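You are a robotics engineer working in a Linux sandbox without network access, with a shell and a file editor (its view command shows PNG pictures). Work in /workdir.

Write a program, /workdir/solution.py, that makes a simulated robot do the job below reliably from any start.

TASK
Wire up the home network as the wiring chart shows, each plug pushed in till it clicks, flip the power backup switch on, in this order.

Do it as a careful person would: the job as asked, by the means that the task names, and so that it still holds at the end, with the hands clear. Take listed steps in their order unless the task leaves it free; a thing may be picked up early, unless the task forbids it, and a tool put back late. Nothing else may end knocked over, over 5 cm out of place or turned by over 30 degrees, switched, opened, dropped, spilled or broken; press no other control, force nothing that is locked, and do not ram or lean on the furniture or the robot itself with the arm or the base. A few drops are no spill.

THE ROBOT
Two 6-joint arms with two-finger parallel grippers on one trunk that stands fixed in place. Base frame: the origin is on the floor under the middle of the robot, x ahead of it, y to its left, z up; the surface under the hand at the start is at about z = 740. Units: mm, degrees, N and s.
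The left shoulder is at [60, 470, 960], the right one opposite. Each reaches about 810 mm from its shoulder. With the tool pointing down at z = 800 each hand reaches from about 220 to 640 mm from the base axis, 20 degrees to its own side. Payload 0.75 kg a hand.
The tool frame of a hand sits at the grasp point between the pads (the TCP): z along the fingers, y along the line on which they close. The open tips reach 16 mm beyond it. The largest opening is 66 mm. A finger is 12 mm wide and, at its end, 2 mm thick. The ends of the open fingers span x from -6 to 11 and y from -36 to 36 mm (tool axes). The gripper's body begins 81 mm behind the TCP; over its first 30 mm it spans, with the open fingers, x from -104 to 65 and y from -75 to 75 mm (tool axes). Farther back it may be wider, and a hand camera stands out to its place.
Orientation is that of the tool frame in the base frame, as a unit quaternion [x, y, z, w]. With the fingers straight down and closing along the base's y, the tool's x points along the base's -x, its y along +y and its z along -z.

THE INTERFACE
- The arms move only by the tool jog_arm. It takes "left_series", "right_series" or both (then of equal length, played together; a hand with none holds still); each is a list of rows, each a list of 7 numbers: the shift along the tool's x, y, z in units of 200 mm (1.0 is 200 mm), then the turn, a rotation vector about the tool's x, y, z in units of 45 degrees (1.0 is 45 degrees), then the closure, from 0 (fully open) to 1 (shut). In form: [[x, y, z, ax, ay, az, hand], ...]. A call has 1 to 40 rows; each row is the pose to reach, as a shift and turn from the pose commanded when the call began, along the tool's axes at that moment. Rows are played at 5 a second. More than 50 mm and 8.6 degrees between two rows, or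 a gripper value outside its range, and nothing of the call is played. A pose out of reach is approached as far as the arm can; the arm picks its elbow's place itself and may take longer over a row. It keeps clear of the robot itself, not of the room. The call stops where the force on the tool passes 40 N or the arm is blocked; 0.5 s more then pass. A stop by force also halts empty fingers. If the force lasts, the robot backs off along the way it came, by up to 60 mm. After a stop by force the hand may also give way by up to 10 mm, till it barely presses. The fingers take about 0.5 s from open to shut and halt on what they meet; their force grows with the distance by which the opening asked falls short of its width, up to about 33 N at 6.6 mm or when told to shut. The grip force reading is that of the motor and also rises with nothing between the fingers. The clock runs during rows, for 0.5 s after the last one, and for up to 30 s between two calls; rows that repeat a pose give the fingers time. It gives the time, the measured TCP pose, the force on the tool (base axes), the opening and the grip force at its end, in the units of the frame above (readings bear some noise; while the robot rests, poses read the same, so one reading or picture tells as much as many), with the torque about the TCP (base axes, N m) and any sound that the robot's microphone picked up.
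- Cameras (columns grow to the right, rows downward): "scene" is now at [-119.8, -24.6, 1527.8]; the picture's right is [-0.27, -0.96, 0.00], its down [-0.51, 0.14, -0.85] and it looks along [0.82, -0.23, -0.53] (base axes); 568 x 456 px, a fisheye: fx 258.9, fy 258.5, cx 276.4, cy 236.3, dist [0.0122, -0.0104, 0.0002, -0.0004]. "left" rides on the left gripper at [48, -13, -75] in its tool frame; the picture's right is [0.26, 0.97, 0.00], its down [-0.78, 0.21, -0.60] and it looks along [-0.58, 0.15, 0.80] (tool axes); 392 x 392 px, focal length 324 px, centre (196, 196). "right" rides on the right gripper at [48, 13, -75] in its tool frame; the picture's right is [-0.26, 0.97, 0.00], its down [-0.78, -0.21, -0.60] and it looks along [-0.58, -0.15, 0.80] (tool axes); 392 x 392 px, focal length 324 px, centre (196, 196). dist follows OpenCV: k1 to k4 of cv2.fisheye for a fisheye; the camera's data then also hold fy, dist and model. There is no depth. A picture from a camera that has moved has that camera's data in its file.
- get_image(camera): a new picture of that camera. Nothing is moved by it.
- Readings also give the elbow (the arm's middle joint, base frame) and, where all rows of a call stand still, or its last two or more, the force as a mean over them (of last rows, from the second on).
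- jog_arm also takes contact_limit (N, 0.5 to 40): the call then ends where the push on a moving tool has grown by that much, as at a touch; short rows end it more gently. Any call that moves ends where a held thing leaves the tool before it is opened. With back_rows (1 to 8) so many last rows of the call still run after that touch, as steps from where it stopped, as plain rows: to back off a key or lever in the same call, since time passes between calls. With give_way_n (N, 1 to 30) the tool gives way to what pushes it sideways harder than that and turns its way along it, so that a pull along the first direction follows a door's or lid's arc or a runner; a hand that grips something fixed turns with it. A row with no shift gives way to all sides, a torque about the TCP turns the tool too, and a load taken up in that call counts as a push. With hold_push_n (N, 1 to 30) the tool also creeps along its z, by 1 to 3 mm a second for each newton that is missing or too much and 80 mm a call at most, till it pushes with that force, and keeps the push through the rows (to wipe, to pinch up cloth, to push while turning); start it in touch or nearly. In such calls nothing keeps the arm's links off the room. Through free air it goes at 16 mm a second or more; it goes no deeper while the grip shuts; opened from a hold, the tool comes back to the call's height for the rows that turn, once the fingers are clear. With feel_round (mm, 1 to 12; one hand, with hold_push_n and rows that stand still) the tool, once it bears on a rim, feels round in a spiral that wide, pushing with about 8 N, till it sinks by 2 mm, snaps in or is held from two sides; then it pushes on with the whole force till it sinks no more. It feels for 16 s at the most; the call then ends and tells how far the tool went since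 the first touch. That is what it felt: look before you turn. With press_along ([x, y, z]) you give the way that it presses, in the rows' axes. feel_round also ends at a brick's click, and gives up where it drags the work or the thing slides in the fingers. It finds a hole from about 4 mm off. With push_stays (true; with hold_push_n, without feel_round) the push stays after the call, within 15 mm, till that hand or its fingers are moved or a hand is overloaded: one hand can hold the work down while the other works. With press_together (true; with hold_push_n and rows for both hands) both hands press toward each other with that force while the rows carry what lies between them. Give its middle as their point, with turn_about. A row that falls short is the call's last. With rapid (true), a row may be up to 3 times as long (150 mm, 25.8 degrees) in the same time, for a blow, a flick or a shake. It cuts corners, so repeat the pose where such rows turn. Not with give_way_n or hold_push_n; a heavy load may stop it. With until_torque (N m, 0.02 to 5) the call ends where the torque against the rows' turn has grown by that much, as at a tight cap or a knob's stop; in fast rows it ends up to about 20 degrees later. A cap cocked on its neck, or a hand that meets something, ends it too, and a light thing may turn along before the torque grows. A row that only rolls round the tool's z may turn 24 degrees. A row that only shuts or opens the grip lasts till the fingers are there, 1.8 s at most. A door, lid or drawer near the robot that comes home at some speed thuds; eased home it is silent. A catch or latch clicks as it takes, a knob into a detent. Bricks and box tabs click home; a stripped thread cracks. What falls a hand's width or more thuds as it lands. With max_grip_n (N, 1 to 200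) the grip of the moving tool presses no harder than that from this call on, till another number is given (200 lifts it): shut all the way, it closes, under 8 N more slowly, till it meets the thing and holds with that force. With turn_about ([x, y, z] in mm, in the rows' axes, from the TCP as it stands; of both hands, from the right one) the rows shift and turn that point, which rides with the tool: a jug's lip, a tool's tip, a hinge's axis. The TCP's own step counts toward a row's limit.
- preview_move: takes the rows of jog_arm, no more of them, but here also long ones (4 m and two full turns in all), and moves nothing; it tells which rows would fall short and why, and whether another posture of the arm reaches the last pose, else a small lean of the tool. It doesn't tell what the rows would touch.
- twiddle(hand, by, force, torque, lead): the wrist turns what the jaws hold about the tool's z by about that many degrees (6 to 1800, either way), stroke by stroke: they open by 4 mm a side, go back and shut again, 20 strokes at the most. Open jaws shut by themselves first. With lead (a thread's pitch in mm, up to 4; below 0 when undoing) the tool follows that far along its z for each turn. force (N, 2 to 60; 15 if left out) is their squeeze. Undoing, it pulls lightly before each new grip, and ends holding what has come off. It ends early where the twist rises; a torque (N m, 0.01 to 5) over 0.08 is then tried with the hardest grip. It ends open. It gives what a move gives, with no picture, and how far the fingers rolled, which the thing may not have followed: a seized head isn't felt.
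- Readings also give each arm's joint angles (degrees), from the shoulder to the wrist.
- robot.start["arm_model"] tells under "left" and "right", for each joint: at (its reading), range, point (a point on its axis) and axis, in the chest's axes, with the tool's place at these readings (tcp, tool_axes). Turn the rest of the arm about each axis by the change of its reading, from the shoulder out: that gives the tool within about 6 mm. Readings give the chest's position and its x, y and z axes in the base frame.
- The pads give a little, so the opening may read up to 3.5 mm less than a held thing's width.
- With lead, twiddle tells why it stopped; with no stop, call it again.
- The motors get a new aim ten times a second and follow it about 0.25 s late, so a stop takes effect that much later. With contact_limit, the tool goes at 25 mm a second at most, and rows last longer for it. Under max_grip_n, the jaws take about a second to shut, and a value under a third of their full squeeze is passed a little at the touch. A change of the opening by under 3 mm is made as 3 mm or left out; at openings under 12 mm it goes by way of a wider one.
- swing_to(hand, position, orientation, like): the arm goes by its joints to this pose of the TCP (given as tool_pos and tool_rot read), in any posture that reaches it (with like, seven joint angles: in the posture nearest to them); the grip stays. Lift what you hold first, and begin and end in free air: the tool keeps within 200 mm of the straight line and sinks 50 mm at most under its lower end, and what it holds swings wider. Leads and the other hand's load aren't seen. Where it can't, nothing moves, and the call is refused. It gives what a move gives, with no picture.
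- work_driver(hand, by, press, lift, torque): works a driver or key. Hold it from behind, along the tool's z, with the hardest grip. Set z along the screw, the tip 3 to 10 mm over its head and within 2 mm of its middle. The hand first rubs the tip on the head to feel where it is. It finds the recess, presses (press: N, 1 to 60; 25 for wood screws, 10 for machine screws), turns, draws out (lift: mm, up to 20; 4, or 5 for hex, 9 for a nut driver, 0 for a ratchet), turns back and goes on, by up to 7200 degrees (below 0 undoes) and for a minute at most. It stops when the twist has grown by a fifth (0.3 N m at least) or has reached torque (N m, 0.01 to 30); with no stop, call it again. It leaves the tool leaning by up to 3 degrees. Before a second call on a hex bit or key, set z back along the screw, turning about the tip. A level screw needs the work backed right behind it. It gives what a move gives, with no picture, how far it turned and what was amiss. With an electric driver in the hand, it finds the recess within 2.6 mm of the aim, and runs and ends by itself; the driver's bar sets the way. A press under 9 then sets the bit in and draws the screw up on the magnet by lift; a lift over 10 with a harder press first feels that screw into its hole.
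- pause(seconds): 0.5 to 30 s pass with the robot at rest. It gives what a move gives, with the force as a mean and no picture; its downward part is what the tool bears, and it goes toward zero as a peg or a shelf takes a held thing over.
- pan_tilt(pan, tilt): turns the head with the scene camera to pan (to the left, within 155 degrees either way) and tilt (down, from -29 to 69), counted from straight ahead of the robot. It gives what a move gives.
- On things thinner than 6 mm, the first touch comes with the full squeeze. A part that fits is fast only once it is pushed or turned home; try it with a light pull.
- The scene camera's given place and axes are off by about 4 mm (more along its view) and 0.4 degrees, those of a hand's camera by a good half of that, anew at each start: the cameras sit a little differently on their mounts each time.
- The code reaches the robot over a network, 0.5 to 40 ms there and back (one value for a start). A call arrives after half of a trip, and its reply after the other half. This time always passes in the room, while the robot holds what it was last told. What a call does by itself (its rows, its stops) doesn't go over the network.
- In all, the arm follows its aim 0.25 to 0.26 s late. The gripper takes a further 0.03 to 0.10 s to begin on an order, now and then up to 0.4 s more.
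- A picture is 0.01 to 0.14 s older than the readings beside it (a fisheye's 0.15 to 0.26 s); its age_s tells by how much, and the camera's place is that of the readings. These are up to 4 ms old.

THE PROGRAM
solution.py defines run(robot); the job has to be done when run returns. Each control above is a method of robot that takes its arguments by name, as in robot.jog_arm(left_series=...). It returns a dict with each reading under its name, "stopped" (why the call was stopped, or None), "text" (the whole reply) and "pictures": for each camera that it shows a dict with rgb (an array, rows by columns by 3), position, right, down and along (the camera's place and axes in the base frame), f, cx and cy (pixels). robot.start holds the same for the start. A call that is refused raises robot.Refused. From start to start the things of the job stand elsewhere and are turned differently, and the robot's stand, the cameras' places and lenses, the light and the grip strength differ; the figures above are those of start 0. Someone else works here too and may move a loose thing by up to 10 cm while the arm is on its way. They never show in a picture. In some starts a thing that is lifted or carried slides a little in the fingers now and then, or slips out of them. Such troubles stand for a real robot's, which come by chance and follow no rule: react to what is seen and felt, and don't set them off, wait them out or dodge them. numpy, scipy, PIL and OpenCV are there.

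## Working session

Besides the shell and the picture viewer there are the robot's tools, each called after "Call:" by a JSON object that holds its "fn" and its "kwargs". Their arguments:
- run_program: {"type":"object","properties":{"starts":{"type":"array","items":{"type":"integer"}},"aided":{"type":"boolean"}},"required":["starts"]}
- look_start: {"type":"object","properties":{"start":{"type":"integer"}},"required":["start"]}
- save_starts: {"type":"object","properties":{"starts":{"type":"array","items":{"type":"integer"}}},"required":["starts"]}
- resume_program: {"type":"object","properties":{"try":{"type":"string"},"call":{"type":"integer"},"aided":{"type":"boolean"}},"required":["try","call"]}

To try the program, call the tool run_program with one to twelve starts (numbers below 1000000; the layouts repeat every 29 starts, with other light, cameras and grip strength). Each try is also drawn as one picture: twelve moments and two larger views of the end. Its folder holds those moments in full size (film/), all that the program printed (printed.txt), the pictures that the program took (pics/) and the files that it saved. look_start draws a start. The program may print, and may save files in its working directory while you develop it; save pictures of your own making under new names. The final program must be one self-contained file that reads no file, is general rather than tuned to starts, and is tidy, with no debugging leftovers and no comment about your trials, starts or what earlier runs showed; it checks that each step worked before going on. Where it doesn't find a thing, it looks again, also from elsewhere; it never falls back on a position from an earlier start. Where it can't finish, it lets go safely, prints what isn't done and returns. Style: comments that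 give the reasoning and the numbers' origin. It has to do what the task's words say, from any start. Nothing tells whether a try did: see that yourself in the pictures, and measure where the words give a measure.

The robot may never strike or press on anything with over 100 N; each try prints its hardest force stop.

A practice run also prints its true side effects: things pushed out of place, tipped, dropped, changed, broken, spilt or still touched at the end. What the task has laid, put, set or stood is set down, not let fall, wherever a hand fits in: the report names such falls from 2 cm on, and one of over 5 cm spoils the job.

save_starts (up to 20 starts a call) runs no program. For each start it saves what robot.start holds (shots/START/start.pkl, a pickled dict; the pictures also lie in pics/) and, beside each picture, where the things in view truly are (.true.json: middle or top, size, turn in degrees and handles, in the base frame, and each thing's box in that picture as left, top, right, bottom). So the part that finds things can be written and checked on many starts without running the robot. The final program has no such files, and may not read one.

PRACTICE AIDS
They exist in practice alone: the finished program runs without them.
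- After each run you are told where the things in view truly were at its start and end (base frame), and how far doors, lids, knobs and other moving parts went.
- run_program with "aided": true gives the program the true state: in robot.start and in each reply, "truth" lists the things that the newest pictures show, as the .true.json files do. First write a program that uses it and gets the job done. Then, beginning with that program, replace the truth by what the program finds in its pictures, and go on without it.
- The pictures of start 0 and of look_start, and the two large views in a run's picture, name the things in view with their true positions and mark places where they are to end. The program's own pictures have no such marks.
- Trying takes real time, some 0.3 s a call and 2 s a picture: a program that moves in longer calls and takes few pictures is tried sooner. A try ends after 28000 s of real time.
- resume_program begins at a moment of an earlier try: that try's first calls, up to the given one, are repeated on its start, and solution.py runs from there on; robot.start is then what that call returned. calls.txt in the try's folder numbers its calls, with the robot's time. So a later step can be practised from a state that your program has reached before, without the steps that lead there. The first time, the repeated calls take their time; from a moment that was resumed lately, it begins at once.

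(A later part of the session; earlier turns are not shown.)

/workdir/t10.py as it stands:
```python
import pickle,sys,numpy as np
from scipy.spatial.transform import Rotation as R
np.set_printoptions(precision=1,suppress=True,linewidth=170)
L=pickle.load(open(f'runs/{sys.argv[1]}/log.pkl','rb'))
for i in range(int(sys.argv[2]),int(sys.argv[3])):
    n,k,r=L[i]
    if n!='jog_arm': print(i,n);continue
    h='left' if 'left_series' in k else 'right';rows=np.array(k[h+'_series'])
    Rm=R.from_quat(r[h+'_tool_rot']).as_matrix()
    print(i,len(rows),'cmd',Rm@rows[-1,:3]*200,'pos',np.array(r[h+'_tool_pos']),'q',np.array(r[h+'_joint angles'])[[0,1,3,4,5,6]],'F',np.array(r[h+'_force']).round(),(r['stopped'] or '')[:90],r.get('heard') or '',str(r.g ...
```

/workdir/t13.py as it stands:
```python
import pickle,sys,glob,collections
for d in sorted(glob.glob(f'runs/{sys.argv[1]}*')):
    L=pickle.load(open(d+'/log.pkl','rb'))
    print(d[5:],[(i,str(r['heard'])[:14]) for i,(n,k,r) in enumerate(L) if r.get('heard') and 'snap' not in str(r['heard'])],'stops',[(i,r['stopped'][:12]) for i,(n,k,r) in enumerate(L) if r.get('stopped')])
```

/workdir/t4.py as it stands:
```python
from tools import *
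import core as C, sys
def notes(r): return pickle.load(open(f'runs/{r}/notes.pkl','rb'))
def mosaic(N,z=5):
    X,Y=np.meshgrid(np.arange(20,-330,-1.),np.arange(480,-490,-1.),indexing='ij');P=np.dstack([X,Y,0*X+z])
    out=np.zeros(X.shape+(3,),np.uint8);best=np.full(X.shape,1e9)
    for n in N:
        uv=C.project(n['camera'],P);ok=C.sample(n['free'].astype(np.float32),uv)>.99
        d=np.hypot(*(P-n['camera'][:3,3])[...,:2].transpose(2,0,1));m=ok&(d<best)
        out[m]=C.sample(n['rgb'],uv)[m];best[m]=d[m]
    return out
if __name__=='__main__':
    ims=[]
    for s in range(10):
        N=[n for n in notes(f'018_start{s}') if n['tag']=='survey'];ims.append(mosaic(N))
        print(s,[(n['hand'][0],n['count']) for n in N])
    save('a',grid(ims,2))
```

```bash
cd /workdir; python tr.py 026; python tr.py 026_start14 -a; python t13.py 026 2>&1 | tail -30
```

```text
026_start0 [974] H 12 m 3 b 1
   [212] DRAG black from call 183 left [(-289, 221, -73), (-322, 212, -75), (-328, 354, -123)] -> [(-182, 370, -3), (-215, 241, -35)]
   [362] DRAG orange from call 334 left [(-241, 11, -81), (-322, 12, -82), (-323, -18, -73)] -> [(-191, 57, 16), (-176, -19, 13)]
   [495] DRAG purple from call 466 right off [(-218, -294, 76), (-248, -284, 76), (-253, -404, 115)] -> [(-112, -309, 21), (-71, -380, 16)]
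   [497] blue [-151 -216] yaw -7 x0.0 right p26 None room [14 14] cov 0 end 1 [-7 3 -2] lay [-160 -144] -2
   [833] DRAG green from call 802 right [(-239, -137, 85), (-321, -135, 76), (-325, -435, 145)] -> [(-220, -268, 64), (-287, -247, 66)]
   [960] CHECK gr0.3/0.93 pu2.8/0.92 gr2.6/0.93 pu2.6/0.87 bl2.0/0.90 bl1.3/0.98 ye0.4/0.96 bl3.6/0.94 bl2.5/0.87 or4.6/0.84 or1.0/0.97 ye1.0/0.95 12
   [962] SWITCH False 
   [974] SWITCH True click
026_start8 [998] H 12 m 2 b 0
   [211] DRAG black from call 182 left [(-274, 314, -98), (-323, 318, -97), (-326, 207, -58)] -> [(-185, 257, 30), (-222, 325, 33)]
   [344] DRAG orange from call 316 left [(-232, -43, -76), (-278, -48, -76), (-284, 73, -118)] -> [(-137, 14, -36), (-191, -46, -40)]
   [402] orange [-171 85] yaw -73 x0.0 left p22 None room [3 14] cov 0 end 2 [-73 5 0] !fingers closed to 6.0 mm on 
   [504] DRAG green from call 473 right off [(-231, -131, 76), (-250, -127, 76), (-249, 22, 37)] -> [(-119, -86, -19), (-130, -144, -12)]
   [509] blue [-139 -190] yaw -12 x0.0 right p26 None room [14 14] cov 0 end 1 [-12 1 -3] lay [-130 -48] 31
   [603] blue [-142 -224] yaw -71 x0.0 right p34 -131 room [14 14] cov 0 end 2 [-71 0 -2] m m H
   [823] DRAG green from call 795 left [(-256, 19, -138), (-323, 104, -134), (-327, 104, -133)] -> [(-194, 0, -17), (-216, -64, -17)]
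   [982] CHECK gr0.4/0.89 pu3.6/0.91 gr2.0/0.95 pu1.3/0.90 bl3.5/0.87 bl0.5/0.96 ye-0.3/0.96 bl0.8/0.84 bl1.5/0.85 or3.7/0.86 or0.4/0.97 ye0.3/0.98 12
   [984] SWITCH False 
   [998] SWITCH True click
026_start9 [1049] H 13 m 2 b 0
   [212] DRAG black from call 180 left [(-171, 408, -82), (-249, 443, -82), (-246, 206, -2)] -> [(-143, 314, 49), (-207, 360, 57)]
   [344] DRAG orange from call 318 left [(-193, -87, -60), (-246, -114, -60), (-246, -114, -60)] -> [(-125, -13, 28), (-97, -83, 25)]
   [402] orange [-133 74] yaw -68 x0.0 left p22 None room [0 2] cov 4 end 2 [-67 4 3] lay [-220 64] -97
   [438] CHECK pop ye1.5/0.97 or2.0/0.93 bl0.0/0.00 bl0.0/0.00 bl0.0/0.00 bl1.4/0.87 ye0.0/0.97 4
   [438] SWEEP black 0 n=8
   [447] black [-145 229] yaw 62 x0.0 left p22 None room [1 14] cov 8 end 2 [62 3 5] lay [-210 248] 85
   [581] blue [-116 -224] yaw -16 x0.0 right p26 None room [3 14] cov 0 end 1 [-16 3 -3] lay [-130 -96] 8
   [880] DRAG green from call 851 right [(-258, -127, 101), (-301, -131, 101), (-303, -436, 162)] -> [(-246, -260, 77), (-226, -260, 49)]
   [1030] CHECK gr-1.0/0.91 pu3.2/0.90 gr1.1/0.96 pu3.1/0.85 bl3.6/0.86 bl0.4/0.96 ye-0.2/0.97 bl0.9/0.82 bl1.5/0.83 or4.2/0.84 or0.5/0.97 ye0.5/0.96 12
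   [1032] SWITCH False 
   [1049] SWITCH True click
026_start10 [995] H 12 m 2 b 0
   [215] DRAG black from call 190 left [(-213, 339, -102), (-301, 367, -101), (-301, 367, -101)] -> [(-176, 289, -21), (-146, 359, -18)]
   [352] DRAG orange from call 324 left [(-254, 73, -99), (-323, 86, -97), (-326, -25, -57)] -> [(-210, 87, 35), (-179, 3, 22)]
   [413] orange [-170 76] yaw -75 x0.0 left p22 None room [2 14] cov 0 end 2 [-74 3 4] lay [-220 72] -91
   [496] blue [-91 -247] yaw -21 x0.0 right p26 None room [14 14] cov 0 end 1 [-21 1 -4] lay [-130 -40] 31
   [791] DRAG green from call 762 right [(-233, -72, 74), (-322, -54, 76), (-327, -287, 133)] -> [(-180, -167, 48), (-242, -121, 50)]
   [822] DRAG green from call 792 right [(-321, -298, 147), (-324, -302, 147), (-324, -451, 169)] -> [(-239, -278, 69), (-300, -253, 72)]
   [975] CHECK gr0.4/0.89 pu2.1/0.93 gr2.2/0.92 pu2.4/0.90 bl2.6/0.91 bl0.5/0.93 ye-0.5/0.96 bl1.2/0.84 bl1.7/0.86 or4.0/0.86 or0.3/0.96 ye0.3/0.97 12
   [977] SWITCH False 
   [995] SWITCH True click
026_start11 [990] H 13 m 1 b 0
   [48] SWEEP 0 n=11
   [347] orange [-132 73] yaw -65 x0.0 left p22 None room [0 2] cov 3 end 2 [-65 5 2] lay [-200 56] -88
   [384] CHECK pop ye0.2/0.98 or-0.2/0.97 bl0.5/0.80 bl0.0/0.00 bl0.0/0.00 bl0.0/0.00 bl0.0/0.00 ye0.3/0.96 4
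   [384] SWEEP black 0 n=7
   [438] SWEEP orange 0 n=7
   [615] purple [-28 -329] yaw -7 x0.0 right p26 None room [14 14] cov 0 end 1 [-7 1 -2] lay [-130 -176] 23
   [770] DRAG SETBACK the left hand was stopped on its way
   [781] DRAG green from call 753 left [(-295, -28, -101), (-321, -20, -93), (-328, -284, -34)] -> [(-100, -53, -18)]
   [814] DRAG green from call 782 left [(-286, -11, -129), (-303, -5, -129), (-298, -335, -38)] -> [(-182, -182, 62), (-242, -159, 65)]
   [971] CHECK gr1.0/0.95 pu2.4/0.91 gr1.4/0.92 pu1.3/0.88 bl3.5/0.84 bl0.9/0.97 ye0.1/0.95 bl0.8/0.83 bl0.6/0.82 or3.5/0.87 or-0.0/0.98 ye0.5/0.97 12
   [973] SWITCH False 
   [990] SWITCH True click
026_start12 [881] H 12 m 1 b 0
   [211] DRAG black from call 182 left [(-234, 292, -105), (-323, 303, -103), (-326, 365, -122)] -> [(-225, 253, -33), (-180, 325, -27)]
   [350] DRAG orange from call 322 left [(-245, 151, -122), (-284, 181, -122), (-281, 395, -158)] -> [(-207, 257, -73), (-290, 243, -82)]
   [718] DRAG green from call 689 right [(-279, -119, 106), (-301, -126, 106), (-303, -431, 162)] -> [(-217, -256, 69), (-286, -240, 71)]
   [845] CHECK gr0.4/0.97 pu3.6/0.90 gr1.9/0.96 pu2.0/0.92 bl2.4/0.89 bl0.5/0.96 ye3.5/0.80 bl1.8/0.88 bl1.6/0.86 or3.4/0.86 or0.4/0.97 ye1.9/0.89 12
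   [847] SWITCH False 
   [867] SWITCH False 
   [881] SWITCH True click
026_start13 [951] H 12 m 0 b 0
   [211] DRAG black from call 185 left [(-251, 344, -104), (-301, 365, -103), (-301, 365, -103)] -> [(-175, 283, -21), (-147, 349, -20)]
   [352] DRAG orange from call 319 left [(-229, 157, -143), (-296, 248, -142), (-305, 279, -146)] -> [(-167, 207, 17), (-189, 198, -49)]
   [367] DRAG SETBACK the fingers closed to 0.0 mm on the cable
   [376] DRAG orange from call 353 left [(-291, 289, -133), (-326, 323, -129), (-326, 323, -129)] -> [(-169, 207, 15), (-193, 205, -45)]
   [402] DRAG orange from call 377 left [(-283, 269, -58), (-325, 306, -59), (-325, 306, -59)] -> [(-218, 234, 7), (-254, 248, -29)]
   [512] blue [-71 -194] yaw -3 x0.0 right p26 None room [14 14] cov 0 end 1 [-3 1 -3] lay [-120 -72] 23
   [778] DRAG green from call 755 right [(-326, -71, 16), (-326, -71, 16), (-251, -398, 100)] -> [(-254, -235, 88), (-187, -230, 87)]
   [808] DRAG green from call 779 right [(-218, -427, -12), (-219, -462, -12), (-243, -493, -18)] -> [(-185, -309, 83), (-256, -298, 84)]
   [934] CHECK gr0.6/0.93 pu2.6/0.92 gr1.8/0.95 pu2.5/0.89 bl2.7/0.90 bl0.8/0.95 ye-1.3/0.93 bl0.9/0.83 bl1.1/0.85 or3.7/0.86 or0.2/0.95 ye0.2/0.99 12
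   [936] SWITCH False 
   [951] SWITCH True click
026_start14 [837] H 11 m 1 b 2
   [217] DRAG black from call 188 left [(-307, 204, -58), (-326, 198, -59), (-324, 339, -108)] -> [(-181, 291, -34), (-221, 231, -36)]
   [278] SWEEP black 0 n=9
   [393] SWEEP orange 0 n=7
   [393] SWEEP orange 1 n=7
   [393] SWEEP orange 2 n=7
   [393] SWEEP orange 3 n=7
   [393] SWEEP orange 4 n=7
   [393] SWEEP orange 0 n=7
   [393] SWEEP orange 1 n=7
   [393] SWEEP orange 2 n=7
   [393] SWEEP orange 3 n=7
   [393] SWEEP orange 4 n=7
   [393] SWEEP orange 0 n=7
   [393] SWEEP orange 1 n=7
   [393] SWEEP orange 2 n=7
   [393] SWEEP orange 3 n=7
   [393] SWEEP orange 4 n=7
   [652] DRAG green from call 629 right [(-328, -63, 3), (-328, -63, 3), (-303, -395, 67)] -> [(-325, -217, 78), (-257, -233, 75)]
   [837] CHECK gr0.5/0.92 pu2.4/0.91 gr1.9/0.95 pu2.4/0.88 bl2.3/0.90 bl0.9/0.94 ye0.3/0.97 bl3.0/0.87 bl3.7/0.92 or4.5/0.81 ye-0.1/0.96 11
026_start14 [837] H 11 m 1 b 2
   [48] SWEEP 0 n=12
   [78] yellow [-50 196] yaw -7 x0.0 left p23 304 room [14 14] cov 0 end 1 [-7 1 0] H
   [135] yellow [-56 136] yaw -24 x0.0 left p42 22 room [14 0] cov 0 end 2 [-25 1 0] H
   [217] DRAG black from call 188 left [(-307, 204, -58), (-326, 198, -59), (-324, 339, -108)] -> [(-181, 291, -34), (-221, 231, -36)]
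   [220] black [-180 291] yaw -34 x0.4 left p14 135 room [14 14] cov 0 end 1 [-34 1 11] H
   [278] SWEEP black 0 n=9
   [285] black [-170 38] yaw -73 x0.0 left p34 66 room [14 0] cov 5 end 2 [-73 -3 7] H
   [340] orange [-50 39] yaw -34 x1.0 left p42 185 room [7 9] cov 0 end 1 [-33 -1 3] H
   [393] SWEEP orange 0 n=7
   [393] SWEEP orange 1 n=7
   [393] SWEEP orange 2 n=7
   [393] SWEEP orange 3 n=7
   [393] SWEEP orange 4 n=7
   [393] SWEEP orange 0 n=7
   [393] SWEEP orange 1 n=7
   [393] SWEEP orange 2 n=7
   [393] SWEEP orange 3 n=7
   [393] SWEEP orange 4 n=7
   [393] SWEEP orange 0 n=7
   [393] SWEEP orange 1 n=7
   [393] SWEEP orange 2 n=7
   [393] SWEEP orange 3 n=7
   [393] SWEEP orange 4 n=7
   [397] blue [-113 -238] yaw -31 x0.0 right p38 -22 room [14 14] cov 0 end 1 [-31 1 -3] H
   [463] blue [-146 -224] yaw -75 x0.0 right p22 -131 room [14 14] cov 0 end 2 [-75 -3 -3] H
   [515] purple [-99 -354] yaw 22 x0.0 right p22 -175 room [14 14] cov 0 end 1 [22 1 -3] H
   [568] purple [-93 -351] yaw -52 x0.0 right p22 -300 room [14 14] cov 0 end 2 [-52 2 -2] b H
   [652] DRAG green from call 629 right [(-328, -63, 3), (-328, -63, 3), (-303, -395, 67)] -> [(-325, -217, 78), (-257, -233, 75)]
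   [655] green [-257 -232] yaw 76 x0.0 right p22 -392.5 room [14 14] cov 0 end 1 [75 -1 -13] b b m H
   [765] green [-305 -221] yaw 117 x0.0 right p22 -219 room [14 14] cov 0 end 2 [117 -1 -15] H
   [837] CHECK gr0.5/0.92 pu2.4/0.91 gr1.9/0.95 pu2.4/0.88 bl2.3/0.90 bl0.9/0.94 ye0.3/0.97 bl3.0/0.87 bl3.7/0.92 or4.5/0.81 ye-0.1/0.96 11
026_start0 [(970, 'click')] stops []
026_start10 [(991, 'click')] stops []
026_start11 [(365, 'pop'), (986, 'click')] stops [(770, 'stopped in r')]
026_start12 [(877, 'click')] stops []
026_start13 [(947, 'click')] stops []
026_start14 [] stops []
026_start8 [(994, 'click')] stops [(417, 'stopped in r')]
026_start9 [(421, 'pop'), (1045, 'click')] stops []
```

View /workdir/runs/026_start14/film.png

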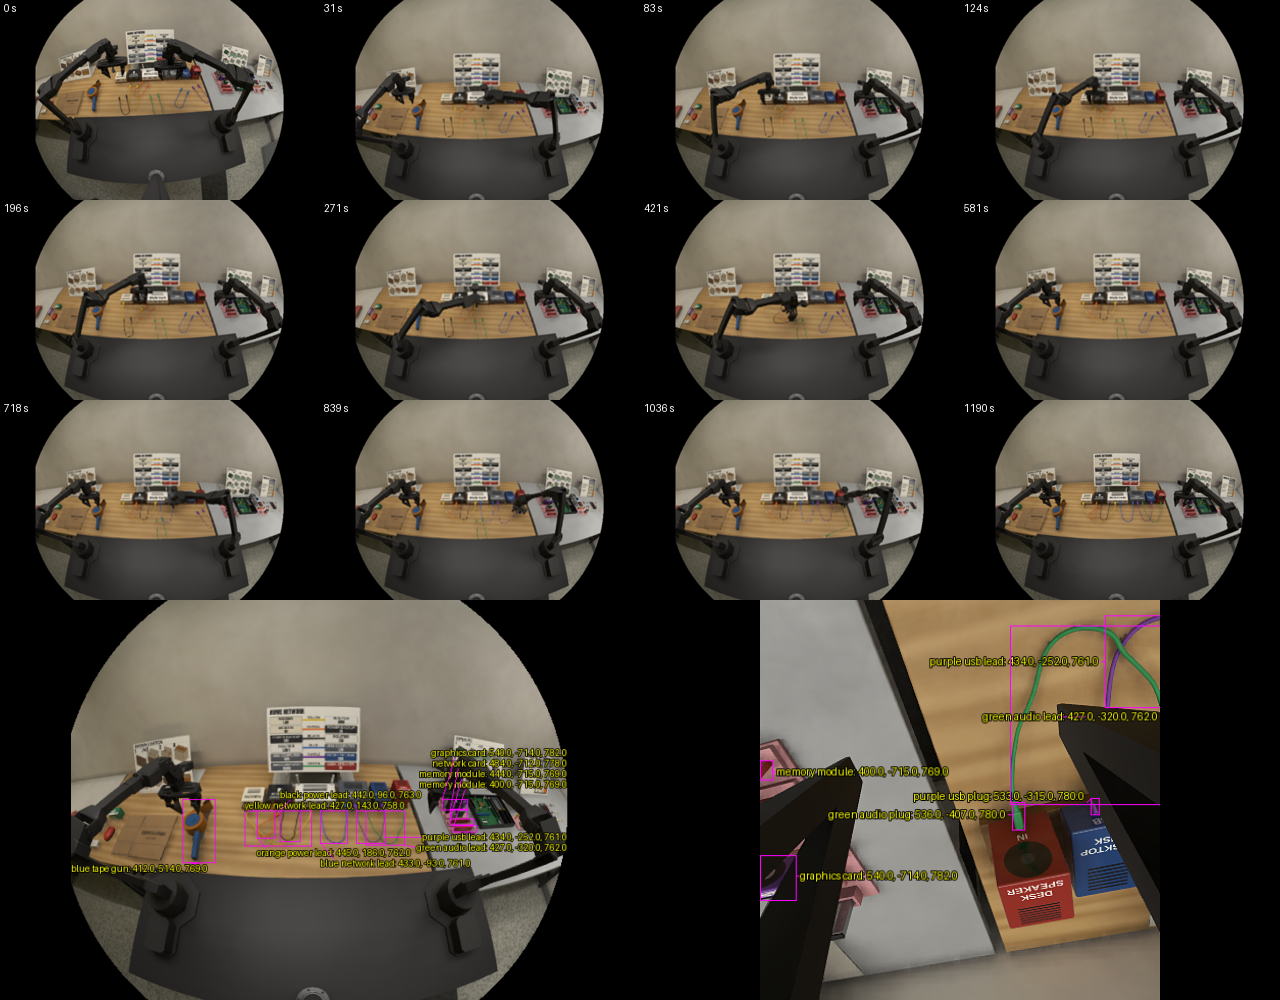

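```bash
cd /workdir; cat t9.py; cat t21.py | head -40; grep -n "" runs/026_start14/trace.txt | sed -n 10,34p; grep -A14 "^\[29[0-9]\] TAKE orange\|^\[3[0-5][0-9]\] TAKE orange" runs/026_start9/trace.txt | head -30
```

```text
from t6 import *
def draw(n,scale=1.3,truth=True):
    im=cv2.resize(n['rgb'],None,fx=scale,fy=scale,interpolation=cv2.INTER_CUBIC)
    im=(255*(im/255.)**.6).astype(np.uint8)
    def hull(colour,T,c):
        for part in C.solids(colour):
            p=(C.project(n['camera'],C.apply(T,part))+.5)*scale-.5
            if np.abs(p).max()<3000: cv2.polylines(im,[np.round(cv2.convexHull(p.astype(np.float32))[:,0]*4).astype(np.int32)],True,c,1,cv2.LINE_AA,2)
    if n['held']:
        hull(n['held'][0],n['tool']@n['held'][1],(0,255,0))
        if truth:
            for t in n['truth'] or []:
                if t['name'].startswith(n['held'][0]) and t['name'].endswith('plug'): hull(n['held'][0],tpose(t,n['origin']),(255,0,0))
    cv2.putText(im,f"{n['call']} {n['tag']} {n['hand']}",(3,14),0,.5,(255,255,0),1)
    return im
if __name__=='__main__':
    N=notes(sys.argv[1]);calls=[int(a) for a in sys.argv[2:]]
    save('a',grid([draw(min(N,key=lambda n:abs(n['call']-c))) for c in calls],3))
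from t4 import *
ims=[]
run=sys.argv[1]
for s in sys.argv[2:]:
    N=notes(f'{run}_start{s}')
    X,Y=np.meshgrid(np.arange(20,-350,-1.),np.arange(480,-490,-1.),indexing='ij');P=np.dstack([X,Y,0*X+np.interp(X,[-140,-38],[3,40])])
    m=np.zeros(X.shape+(3,),np.uint8)
    for n in N:
        if n['tag']!='look': continue
        uv=C.project(n['camera'],P);ok=C.sample(n['free'].astype(np.float32),uv)>.99
        ok&=np.hypot(*(P-n['camera'][:3,3])[...,:2].transpose(2,0,1))<n['camera'][2,3]*.9
        m[ok]=C.sample(n['rgb'],uv)[ok]
    m=(255*(m/255.)**.7).astype(np.uint8)
    for y in C.SOCKET_Y.values(): cv2.circle(m,(int(480-y),10),4,(255,255,255),-1)
    for x in (-100,-200,-300): cv2.line(m,(0,20-x),(970,20-x),(255,255,255),1)
    cv2.putText(m,f's{s}',(3,340),0,.7,(255,255,0),2)
    ims.append(cv2.resize(m,None,fx=.8,fy=.8,interpolation=cv2.INTER_AREA))
save('a',grid(ims,2))
10:[185]   push home [0. 0.] [-0.5  0.5] x 0.3 F21 tilt1
11:[217] DRAG black from call 188 left  [(-307, 204, -58), (-326, 198, -59), (-324, 339, -108)] -> [(-181, 291, -34), (-221, 231, -36)]
12:[220] TAKE black [-180.  291.] yaw -34 cost 0.1 x0.4 left p14 135 room [14 14] cov 0 end 1
13:[228]   lies [-34   1  11] err [-0.5  0.3  0.5  1. ] (('power backup', '12V'), 28)
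14:[241]   held w10.4 d [ 1.1 -0.1  0.9  1.  -0.7] err [1.4 0.1 0.9 2. ]
15:[268]   push home [0. 0.] [ 0.3 -0. ] x 0.8 F20 tilt0
16:[278] SWEEP black 0
17:[281]   found [('bla', -171, 38), ('ora', -50, 39), ('gre', -162, -40), ('gre', -171, 11), ('ora', -17, 90), ('pur', -75, -411), ('pur', -99, -354), ('blu', -143, -290), ('blu', -113, -237)]
18:[285] TAKE black [-170.   38.] yaw -73 cost 1.1 x0.0 left p34 66 room [14  0] cov 5 end 2
19:[293]   lies [-73  -3   7] err [ 0.4  0.6  0.9 -3. ] (('router', '12V'), 28)
20:[307]   held w10.4 d [0.4 0.3 0.6 0.1 0.8] err [ 1.4  0.7  0.3 -1. ]
21:[333]   push home [0. 0.] [-0.3 -0.3] x 1.2 F20 tilt0
22:[340] TAKE orange [-50.  39.] yaw -34 cost 0.2 x1.0 left p42 185 room [7 9] cov 0 end 1
23:[348]   lies [-33  -1   3] err [-0.2 -0.2  0.3 -1. ] (('power backup', '9V'), 28)
24:[362]   held w10.4 d [ 0.5  0.1  0.9 -0.4  0.5] err [-0.6  0.4  1.4 -1. ]
25:[385]   push home [0. 0.] [0.  0.9] x -0.7 F15 tilt0
26:[393] SWEEP orange 0
27:[393]   found [('ora', -30, 164), ('gre', -170, 10), ('gre', -162, -40), ('pur', -75, -411), ('pur', -99, -354), ('blu', -143, -290), ('blu', -113, -237)]
28:[393] SWEEP orange 1
29:[393]   found [('ora', -30, 164), ('gre', -170, 10), ('gre', -162, -40), ('pur', -75, -411), ('pur', -99, -354), ('blu', -143, -290), ('blu', -113, -237)]
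30:[393] SWEEP orange 2
31:[393]   found [('ora', -30, 164), ('gre', -170, 10), ('gre', -162, -40), ('pur', -75, -411), ('pur', -99, -354), ('blu', -143, -290), ('blu', -113, -237)]
32:[393] SWEEP orange 3
33:[393]   found [('ora', -30, 164), ('gre', -170, 10), ('gre', -162, -40), ('pur', -75, -411), ('pur', -99, -354), ('blu', -143, -290), ('blu', -113, -237)]
34:[393] SWEEP orange 4
[348] TAKE orange [-125.  -12.] yaw 28 cost 0.0 x0.0 left p22 256 room [14 14] cov 0 end 1
[355]   lies [29  1  2] err [-0.8  0.8  1.6  1. ] (('modem', '9V'), 28)
[368]   held w10.5 d [ 0.9 -0.2  1.  -1.8  0.6] err [ 1.1 -0.1  1.8  0. ]
[392]   push home [0. 0.] [-0.3  0.3] x 1.0 F13 tilt0
[402] TAKE orange [-133.   74.] yaw -68 cost 4.1 x0.0 left p22 None room [0 2] cov 4 end 2
[409]   lies [-67   4   3] err [-0.8 -0.4  0.5  1. ] (None, 22)
[419]   lay [-220.   64.] -97
[438] CHECK pop ye1.5/0.97 or2.0/0.93 bl0.0/0.00 bl0.0/0.00 bl0.0/0.00 bl1.4/0.87 ye0.0/0.97 4
[438] SWEEP black 0
[444]   found [('bla', -144, 228), ('ora', -199, 59), ('gre', -41, -159), ('gre', -76, -108), ('blu', -115, -224), ('blu', -131, -286), ('pur', -63, -323), ('pur', -86, -381)]
[447] TAKE black [-145.  229.] yaw 62 cost 3.7 x0.0 left p22 None room [ 1 14] cov 8 end 2
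[454]   lies [62  3  5] err [ 0.9  0.5 -0.2  0. ] (None, 22)
[464]   lay [-210.  248.] 85
[478] TAKE black [-207.  266.] yaw 102 cost 0.0 x0.0 left p22 135 room [14 14] cov 0 end 2
[485]   lies [103   1   4] err [1.  0.1 1.2 1. ] (('power backup', '12V'), 28)
```

```bash
cd /workdir; python t9.py 026_start14 338 346 391 && cp v/a.png v/a14.png; python t9.py 026_start9 346 396 400 408 424 432 && cp v/a.png v/a9.png; python t10.py 026_start9 409 424; python t10.py 026_start11 354 368
```

```text
409 get_image
410 3 cmd [ 0.3 -1.6 -9.8] pos [410.  167.7 776.8] q [ 37.4  31.1 105.4  15.9  30.1 -40.6] F [-6.  4.  2.]   
411 3 cmd [ 0.7 -1.6 -1.9] pos [411.8 166.1 775.5] q [ 37.4  31.4 105.4  16.3  29.2 -40.5] F [-1.  0.  2.]   
412 3 cmd [0. 0. 0.] pos [411.7 165.9 775.3] q [ 37.5  31.4 105.4  16.3  29.1 -40.5] F [-2.  1.  3.]   
413 3 cmd [-1.   0.2 -3.9] pos [412.1 165.3 773.4] q [ 37.5  31.7 105.4  16.5  28.7 -40.6] F [1. 0. 3.]   
414 3 cmd [-0.8  0.4 -5.5] pos [409.4 165.8 766.6] q [ 37.7  32.6 105.4  16.6  28.5 -40.5] F [-1.  2.  3.]   
415 3 cmd [ 0.6  0.1 -2.1] pos [409.3 164.  765.6] q [ 37.7  32.8 105.4  17.9  28.1 -41.8] F [-1.  0.  4.]   
416 3 cmd [ 0.7  1.  -4.6] pos [411.6 164.7 762.7] q [ 37.6  33.2 105.4  17.5  27.1 -41.8] F [ 0. -0.  4.]   
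417 3 cmd [0. 0. 0.] pos [411.8 164.9 762.6] q [ 37.6  33.2 105.4  17.4  27.2 -41.8] F [-4.  3.  6.]   
418 6 cmd [-4.4 19.  21.6] pos [400.8 188.1 766.3] q [ 35.8  29.9 111.1  19.9  25.3 -46.2] F [ 6. -4. -4.]   
419 6 cmd [ 2.  -0.7 46.5] pos [398.9 189.9 808.8] q [ 35.8  23.7 110.9  16.1  31.7 -42. ] F [ 0.  0. -6.]   
420 2 cmd [0.  0.1 9.2] pos [400.4 191.2 818.1] q [ 35.7  22.5 110.6  14.9  33.  -40.5] F [ 0. -0. -5.]   
421 9 cmd [-82.5   7.6  -1.8] pos [333.  152.7 822.2] q [ 41.1  20.3 114.9  30.7  35.7 -77.1] F [ 6. -5. -4.]  pop 
422 4 cmd [ -7.9   8.4 -56.1] pos [326.  156.8 779.1] q [ 41.1  25.9 116.8  37.3  30.6 -84.7] F [ 2. -2.  3.]   
423 5 cmd [  4.2  -3.1 -12.5] pos [326.3 157.5 763.7] q [ 41.1  28.4 116.5  38.7  29.  -86.7] F [-2.  4.  3.]   
354 get_image
355 4 cmd [ 0.1 -3.4 -9.8] pos [413.4 269.4 781.5] q [ 24.3  23.2 120.6  29.   22.6 -62.6] F [-6.  3.  2.]   
356 3 cmd [ 1.9 -1.6 -2. ] pos [414.7 267.3 779.3] q [ 24.7  23.8 120.   27.9  22.6 -61.2] F [-6.  2.  2.]   
357 3 cmd [0. 0. 0.] pos [414.9 266.9 779.4] q [ 24.7  23.8 119.9  28.   22.7 -61.3] F [-4.  1.  2.]   
358 3 cmd [ 0.5  1.  -3.4] pos [414.  266.2 776.4] q [ 24.7  24.4 119.8  28.9  22.7 -62.2] F [-5.  2.  3.]   
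359 3 cmd [ 0.7  1.1 -4. ] pos [414.  267.  773.4] q [ 24.5  24.9 119.8  29.7  22.5 -63.3] F [-5.  2.  3.]   
360 3 cmd [ 0.7  0.8 -4.5] pos [416.1 268.5 769.3] q [ 24.4  25.6 119.6  29.7  21.8 -63.3] F [-6.  2.  4.]   
361 3 cmd [-0.2  0.1 -3.9] pos [419.4 267.4 767.1] q [ 24.4  26.1 119.6  31.1  20.3 -64.4] F [-0.  0.  4.]   
362 3 cmd [0. 0. 0.] pos [420.7 267.3 768. ] q [ 24.4  26.  119.6  31.1  20.  -64.4] F [0. 1. 8.]   
363 6 cmd [-5.  20.9 19.3] pos [412.2 287.8 774.7] q [ 21.9  23.1 123.4  33.8  20.  -69.7] F [ 8. -4. -4.]   
364 6 cmd [ 0.9 -2.4 47.1] pos [410.7 288.4 819.9] q [ 21.7  15.7 123.1  25.8  26.7 -61. ] F [ 6. -2. -6.]   
365 8 cmd [-73.2 -10.8   1. ] pos [354.1 251.6 822.3] q [ 26.1  13.  128.5  41.4  30.5 -93.5] F [ 9. -1. -4.]  pop 
366 4 cmd [ -6.1   2.6 -49.7] pos [350.6 249.3 785.3] q [  27.    19.2  129.3   49.7   25.3 -102.3] F [4. 2. 2.]   
367 5 cmd [  5.7   1.8 -14.2] pos [350.8 251.5 769.3] q [  26.9   22.   129.2   53.    23.5 -106. ] F [-1.  3.  4.]   
```

View /workdir/v/a14.png

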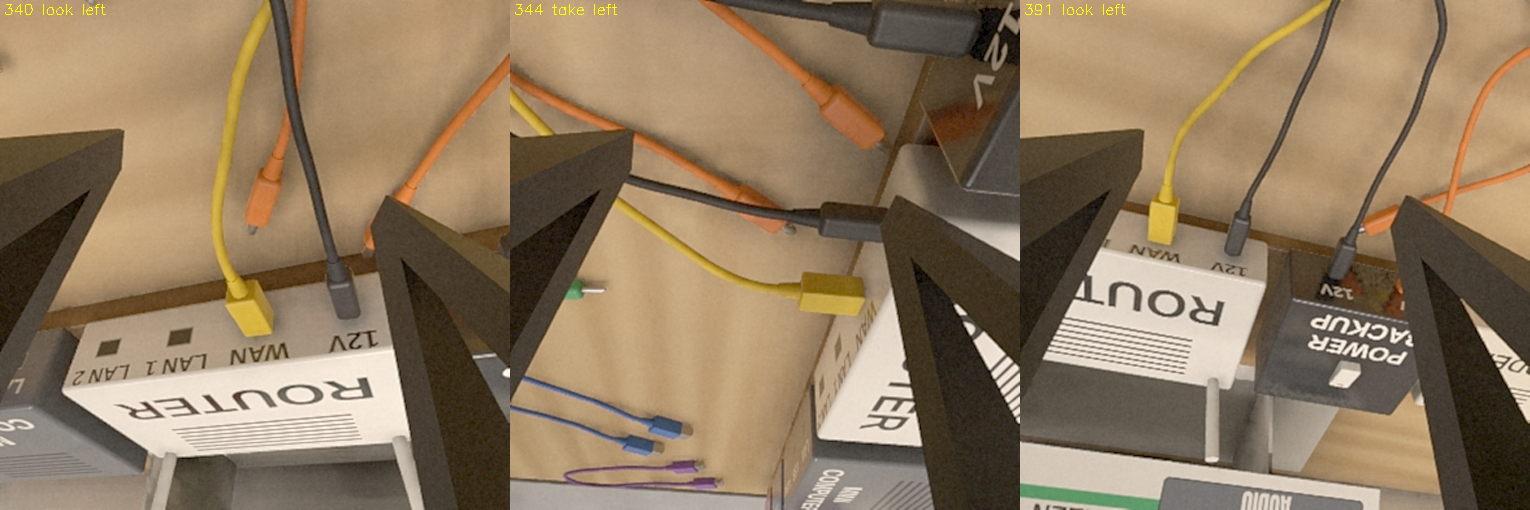

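View /workdir/v/a9.png

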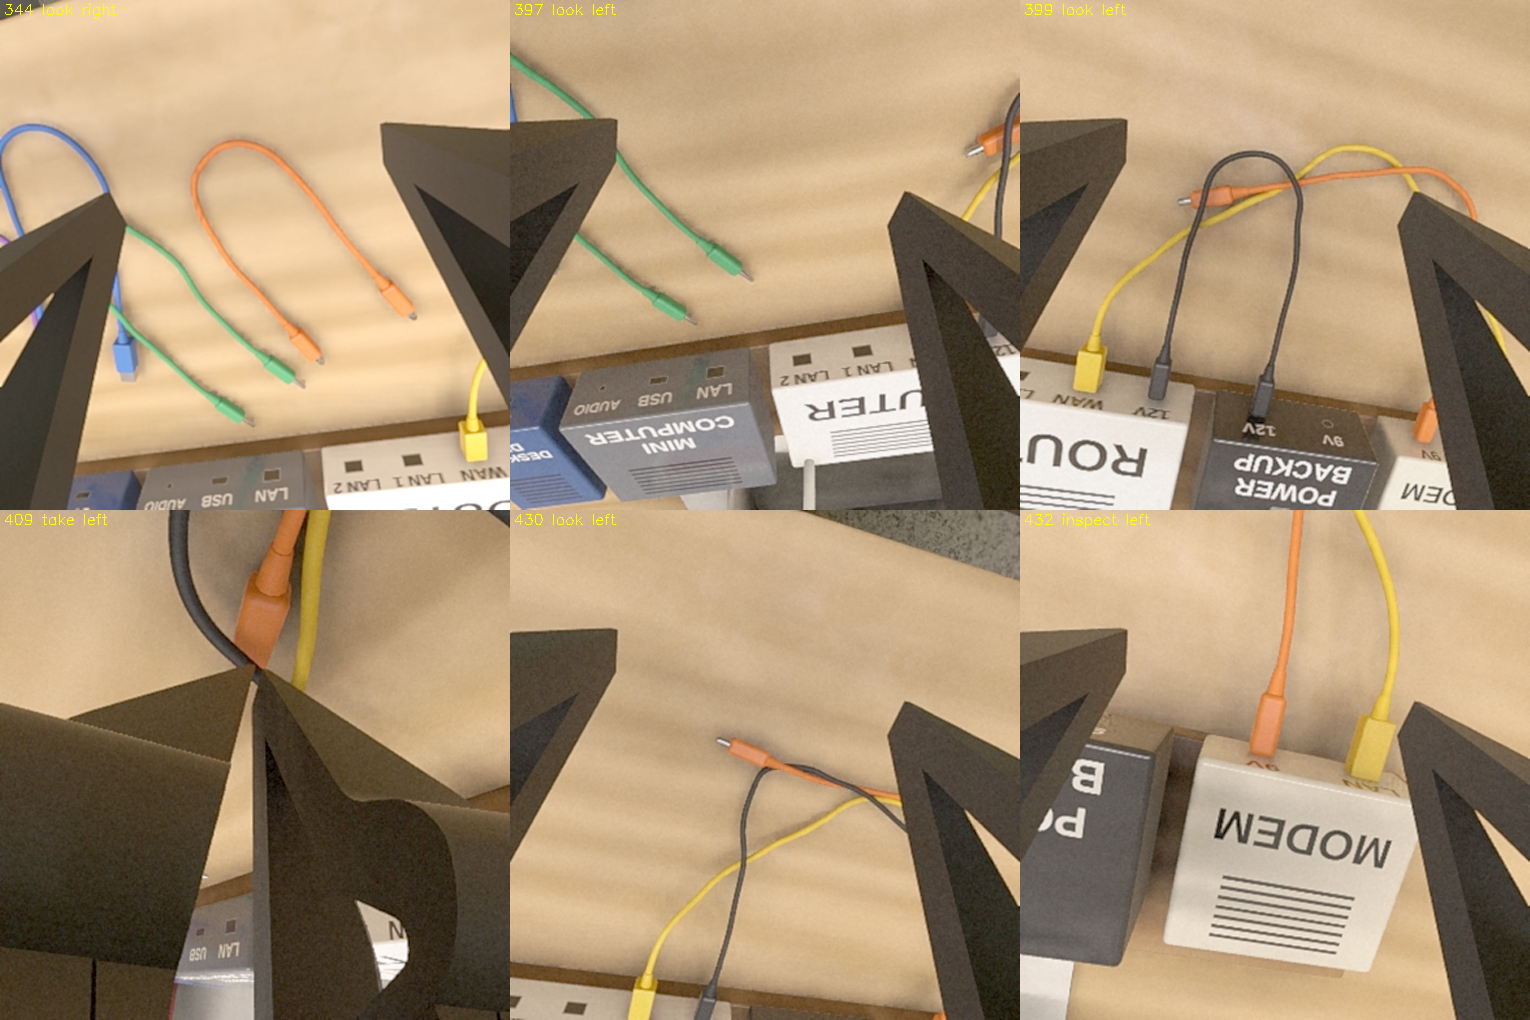

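```bash
cd /workdir; python t10.py 026_start8 409 420; grep -A6 "^\[402\]" runs/026_start8/trace.txt; python t10.py 026_start11 762 774; python t9.py 026_start8 402 406 409 422; cat t22.py; cat t4.py | head -30
```

```text
409 get_image
410 4 cmd [ -0.8  -0.1 -11.4] pos [373.2 176.5 776.3] q [ 38.5  27.7 112.2  20.7  29.3 -51.9] F [-6.  4.  2.]   
411 3 cmd [ 3.  -1.9 -1.4] pos [374.8 172.9 774.3] q [ 38.5  28.5 111.3  21.6  29.5 -53.3] F [-6.  4.  2.]   
412 3 cmd [0. 0. 0.] pos [375.1 173.3 774.2] q [ 38.5  28.5 111.3  21.3  29.5 -53.2] F [-0.  1.  0.]   
413 3 cmd [ 1.1  1.3 -2.8] pos [377.6 172.7 772.4] q [ 38.4  28.8 111.3  21.9  28.6 -53.1] F [-2.  1.  2.]   
414 3 cmd [-0.7  0.9 -4.4] pos [378.3 173.5 768.9] q [ 38.3  29.3 111.3  22.3  28.1 -53.4] F [-1.  1.  3.]   
415 3 cmd [-1.   0.5 -4.4] pos [379.1 172.9 766. ] q [ 38.3  29.8 111.3  22.8  27.3 -53.8] F [ 1. -2.  2.]   
416 3 cmd [-1.5  0.8 -4.9] pos [377.2 173.8 759.8] q [ 38.3  30.6 111.4  23.3  27.1 -54.9] F [ 0. -0.  2.]   
417 3 cmd [0. 0. 0.] pos [380.6 174.1 761.6] q [ 38.1  30.4 111.4  23.4  26.6 -54.9] F [-2.  2.  1.] stopped in row 1 (left hand): the force on the tool passed its limit at 40 N (the readings  
418 3 cmd [0. 0. 0.] pos [380.7 173.2 761.7] q [ 38.1  30.4 111.4  23.8  26.4 -55.3] F [ 2. -2.  1.]   
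419 7 cmd [-8.3 -0.7 56.2] pos [372.7 174.3 809.7] q [ 38.8  22.8 112.3  18.5  32.8 -48.9] F [ 6. -4. -3.]   
[402] TAKE orange [-171.   85.] yaw -73 cost 2.7 x0.0 left p22 None room [ 3 14] cov 0 end 2
[409]   lies [-73   5   0] err [-0.6 -0.1  2.3  5. ] (None, 21)
[417]   SETBACK the fingers closed to 6.0 mm on the plug
[426] TAKE orange [-166.   63.] yaw -87 cost 1.3 x0.0 left p22 185 room [ 1 14] cov 3 end 2
[433]   lies [-86   5   7] err [-0.3 -1.3  1.8  2. ] (('power backup', '9V'), 28)
[446]   held w10.4 d [-0.1 -0.  -0.1 -0.2  0.3] err [ 0.1 -0.6  2.   3. ]
[470]   push home [0. 0.] [0. 0.] x -0.8 F15 tilt0
762 3 cmd [ 0.1 -1.1 -2.3] pos [260.1 153.3 768.6] q [ 45.3  25.8 122.3  46.7  33.7 -94.4] F [-4.  4.  3.]   
763 3 cmd [0. 0. 0.] pos [260.5 151.5 768.8] q [ 45.3  25.8 122.2  47.4  33.7 -95.3] F [-2.  2.  2.]   
764 3 cmd [-2.3  2.1 -4.3] pos [261.2 152.  765.1] q [ 45.2  26.4 122.2  47.8  33.1 -95.8] F [-1.  2.  3.]   
765 3 cmd [-1.6  0.9 -2.7] pos [260.9 151.8 763.6] q [ 45.2  26.7 122.3  48.4  33.  -96.6] F [ 1. -1.  3.]   
766 3 cmd [-1.6  1.1 -3.4] pos [261.3 151.9 763.1] q [ 45.1  26.7 122.5  49.3  32.7 -97.6] F [ 3.  1. 16.]   
767 3 cmd [ 0.1 -0.1  1. ] pos [261.2 152.  763.1] q [ 45.1  26.7 122.5  49.2  32.7 -97.3] F [ 2.  0. 12.]   
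768 3 cmd [ 0.1 -0.1  1. ] pos [261.  152.  763.2] q [ 45.2  26.6 122.5  49.1  32.6 -97.1] F [ 1. -1. 10.]   
769 3 cmd [0. 0. 0.] pos [260.  152.1 763.3] q [ 45.3  26.6 122.5  49.   32.7 -97. ] F [ 0.  1. 12.]   
770 4 cmd [ 0.  -2.6 26.8] pos [256.9 156.8 774.9] q [ 45.2  24.2 123.4  45.9  34.2 -94. ] F [-1.  2.  0.] stopped in row 4 (left hand): the held thing left the tool; the commanded pose is now the   
771 3 cmd [0. 0. 0.] pos [256.9 156.3 775.1] q [ 45.2  24.2 123.4  46.1  34.3 -94.3] F [-2.  1.  1.]   
772 7 cmd [-7.8 -3.  58. ] pos [249.  154.  825.5] q [ 46.2  15.5 123.9  40.2  39.8 -85.5] F [ 2. -3. -5.]   
773 3 cmd [-0.7 -0.5 27.6] pos [246.2 156.9 851.3] q [ 46.1  11.3 123.4  36.7  43.8 -81. ] F [ 0.  0. -5.]   
from t4 import *
import time
class R: pass
def job_at(run,upto):
    L=pickle.load(open(f'runs/{run}/log.pkl','rb'));N=notes(run)
    r=R();r.start=L[0][2];J=C.Job(r);row=C.pose(N[0]['origin']);J.middle=-row[1,3]
    for a in J.arms: a.row=row;a.adopt(a.errors)
    J.face=lambda *a,**k:True
    for n in N:
        if n['call']>upto: break
        J.seated=dict(n['seated'])
        if n['tag']!='look': continue
        J.observe=lambda n=n:C.View(n['rgb'],n['camera'],n['free'])
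        J.look((0,0,0))
    return J
if __name__=='__main__':
    for run,col,upto in [a.split(':') for a in sys.argv[1:]]:
        J=job_at(run,int(upto));t=time.time()
        print(run,col,[(p.round(),len(w)) for p,w in C.islice(J.pinches(col,J.arms),3)],round(time.time()-t,1))
        y=J.traces['yellow'];avoid=np.zeros(y.shape,bool)
        t=time.time();p=J.plan_drag(col,avoid,J.arms)
        print('  ',p and (p[0].hand,[(T[:3,3].round().tolist(),round(p[0].yaw(T)),round(np.degrees(np.arcsin(-T[0,2])))) for T in p[1]]),round(time.time()-t,1))
from tools import *
import core as C, sys
def notes(r): return pickle.load(open(f'runs/{r}/notes.pkl','rb'))
def mosaic(N,z=5):
    X,Y=np.meshgrid(np.arange(20,-330,-1.),np.arange(480,-490,-1.),indexing='ij');P=np.dstack([X,Y,0*X+z])
    out=np.zeros(X.shape+(3,),np.uint8);best=np.full(X.shape,1e9)
    for n in N:
        uv=C.project(n['camera'],P);ok=C.sample(n['free'].astype(np.float32),uv)>.99
        d=np.hypot(*(P-n['camera'][:3,3])[...,:2].transpose(2,0,1));m=ok&(d<best)
        out[m]=C.sample(n['rgb'],uv)[m];best[m]=d[m]
    return out
if __name__=='__main__':
    ims=[]
    for s in range(10):
        N=[n for n in notes(f'018_start{s}') if n['tag']=='survey'];ims.append(mosaic(N))
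        print(s,[(n['hand'][0],n['count']) for n in N])
    save('a',grid(ims,2))
```

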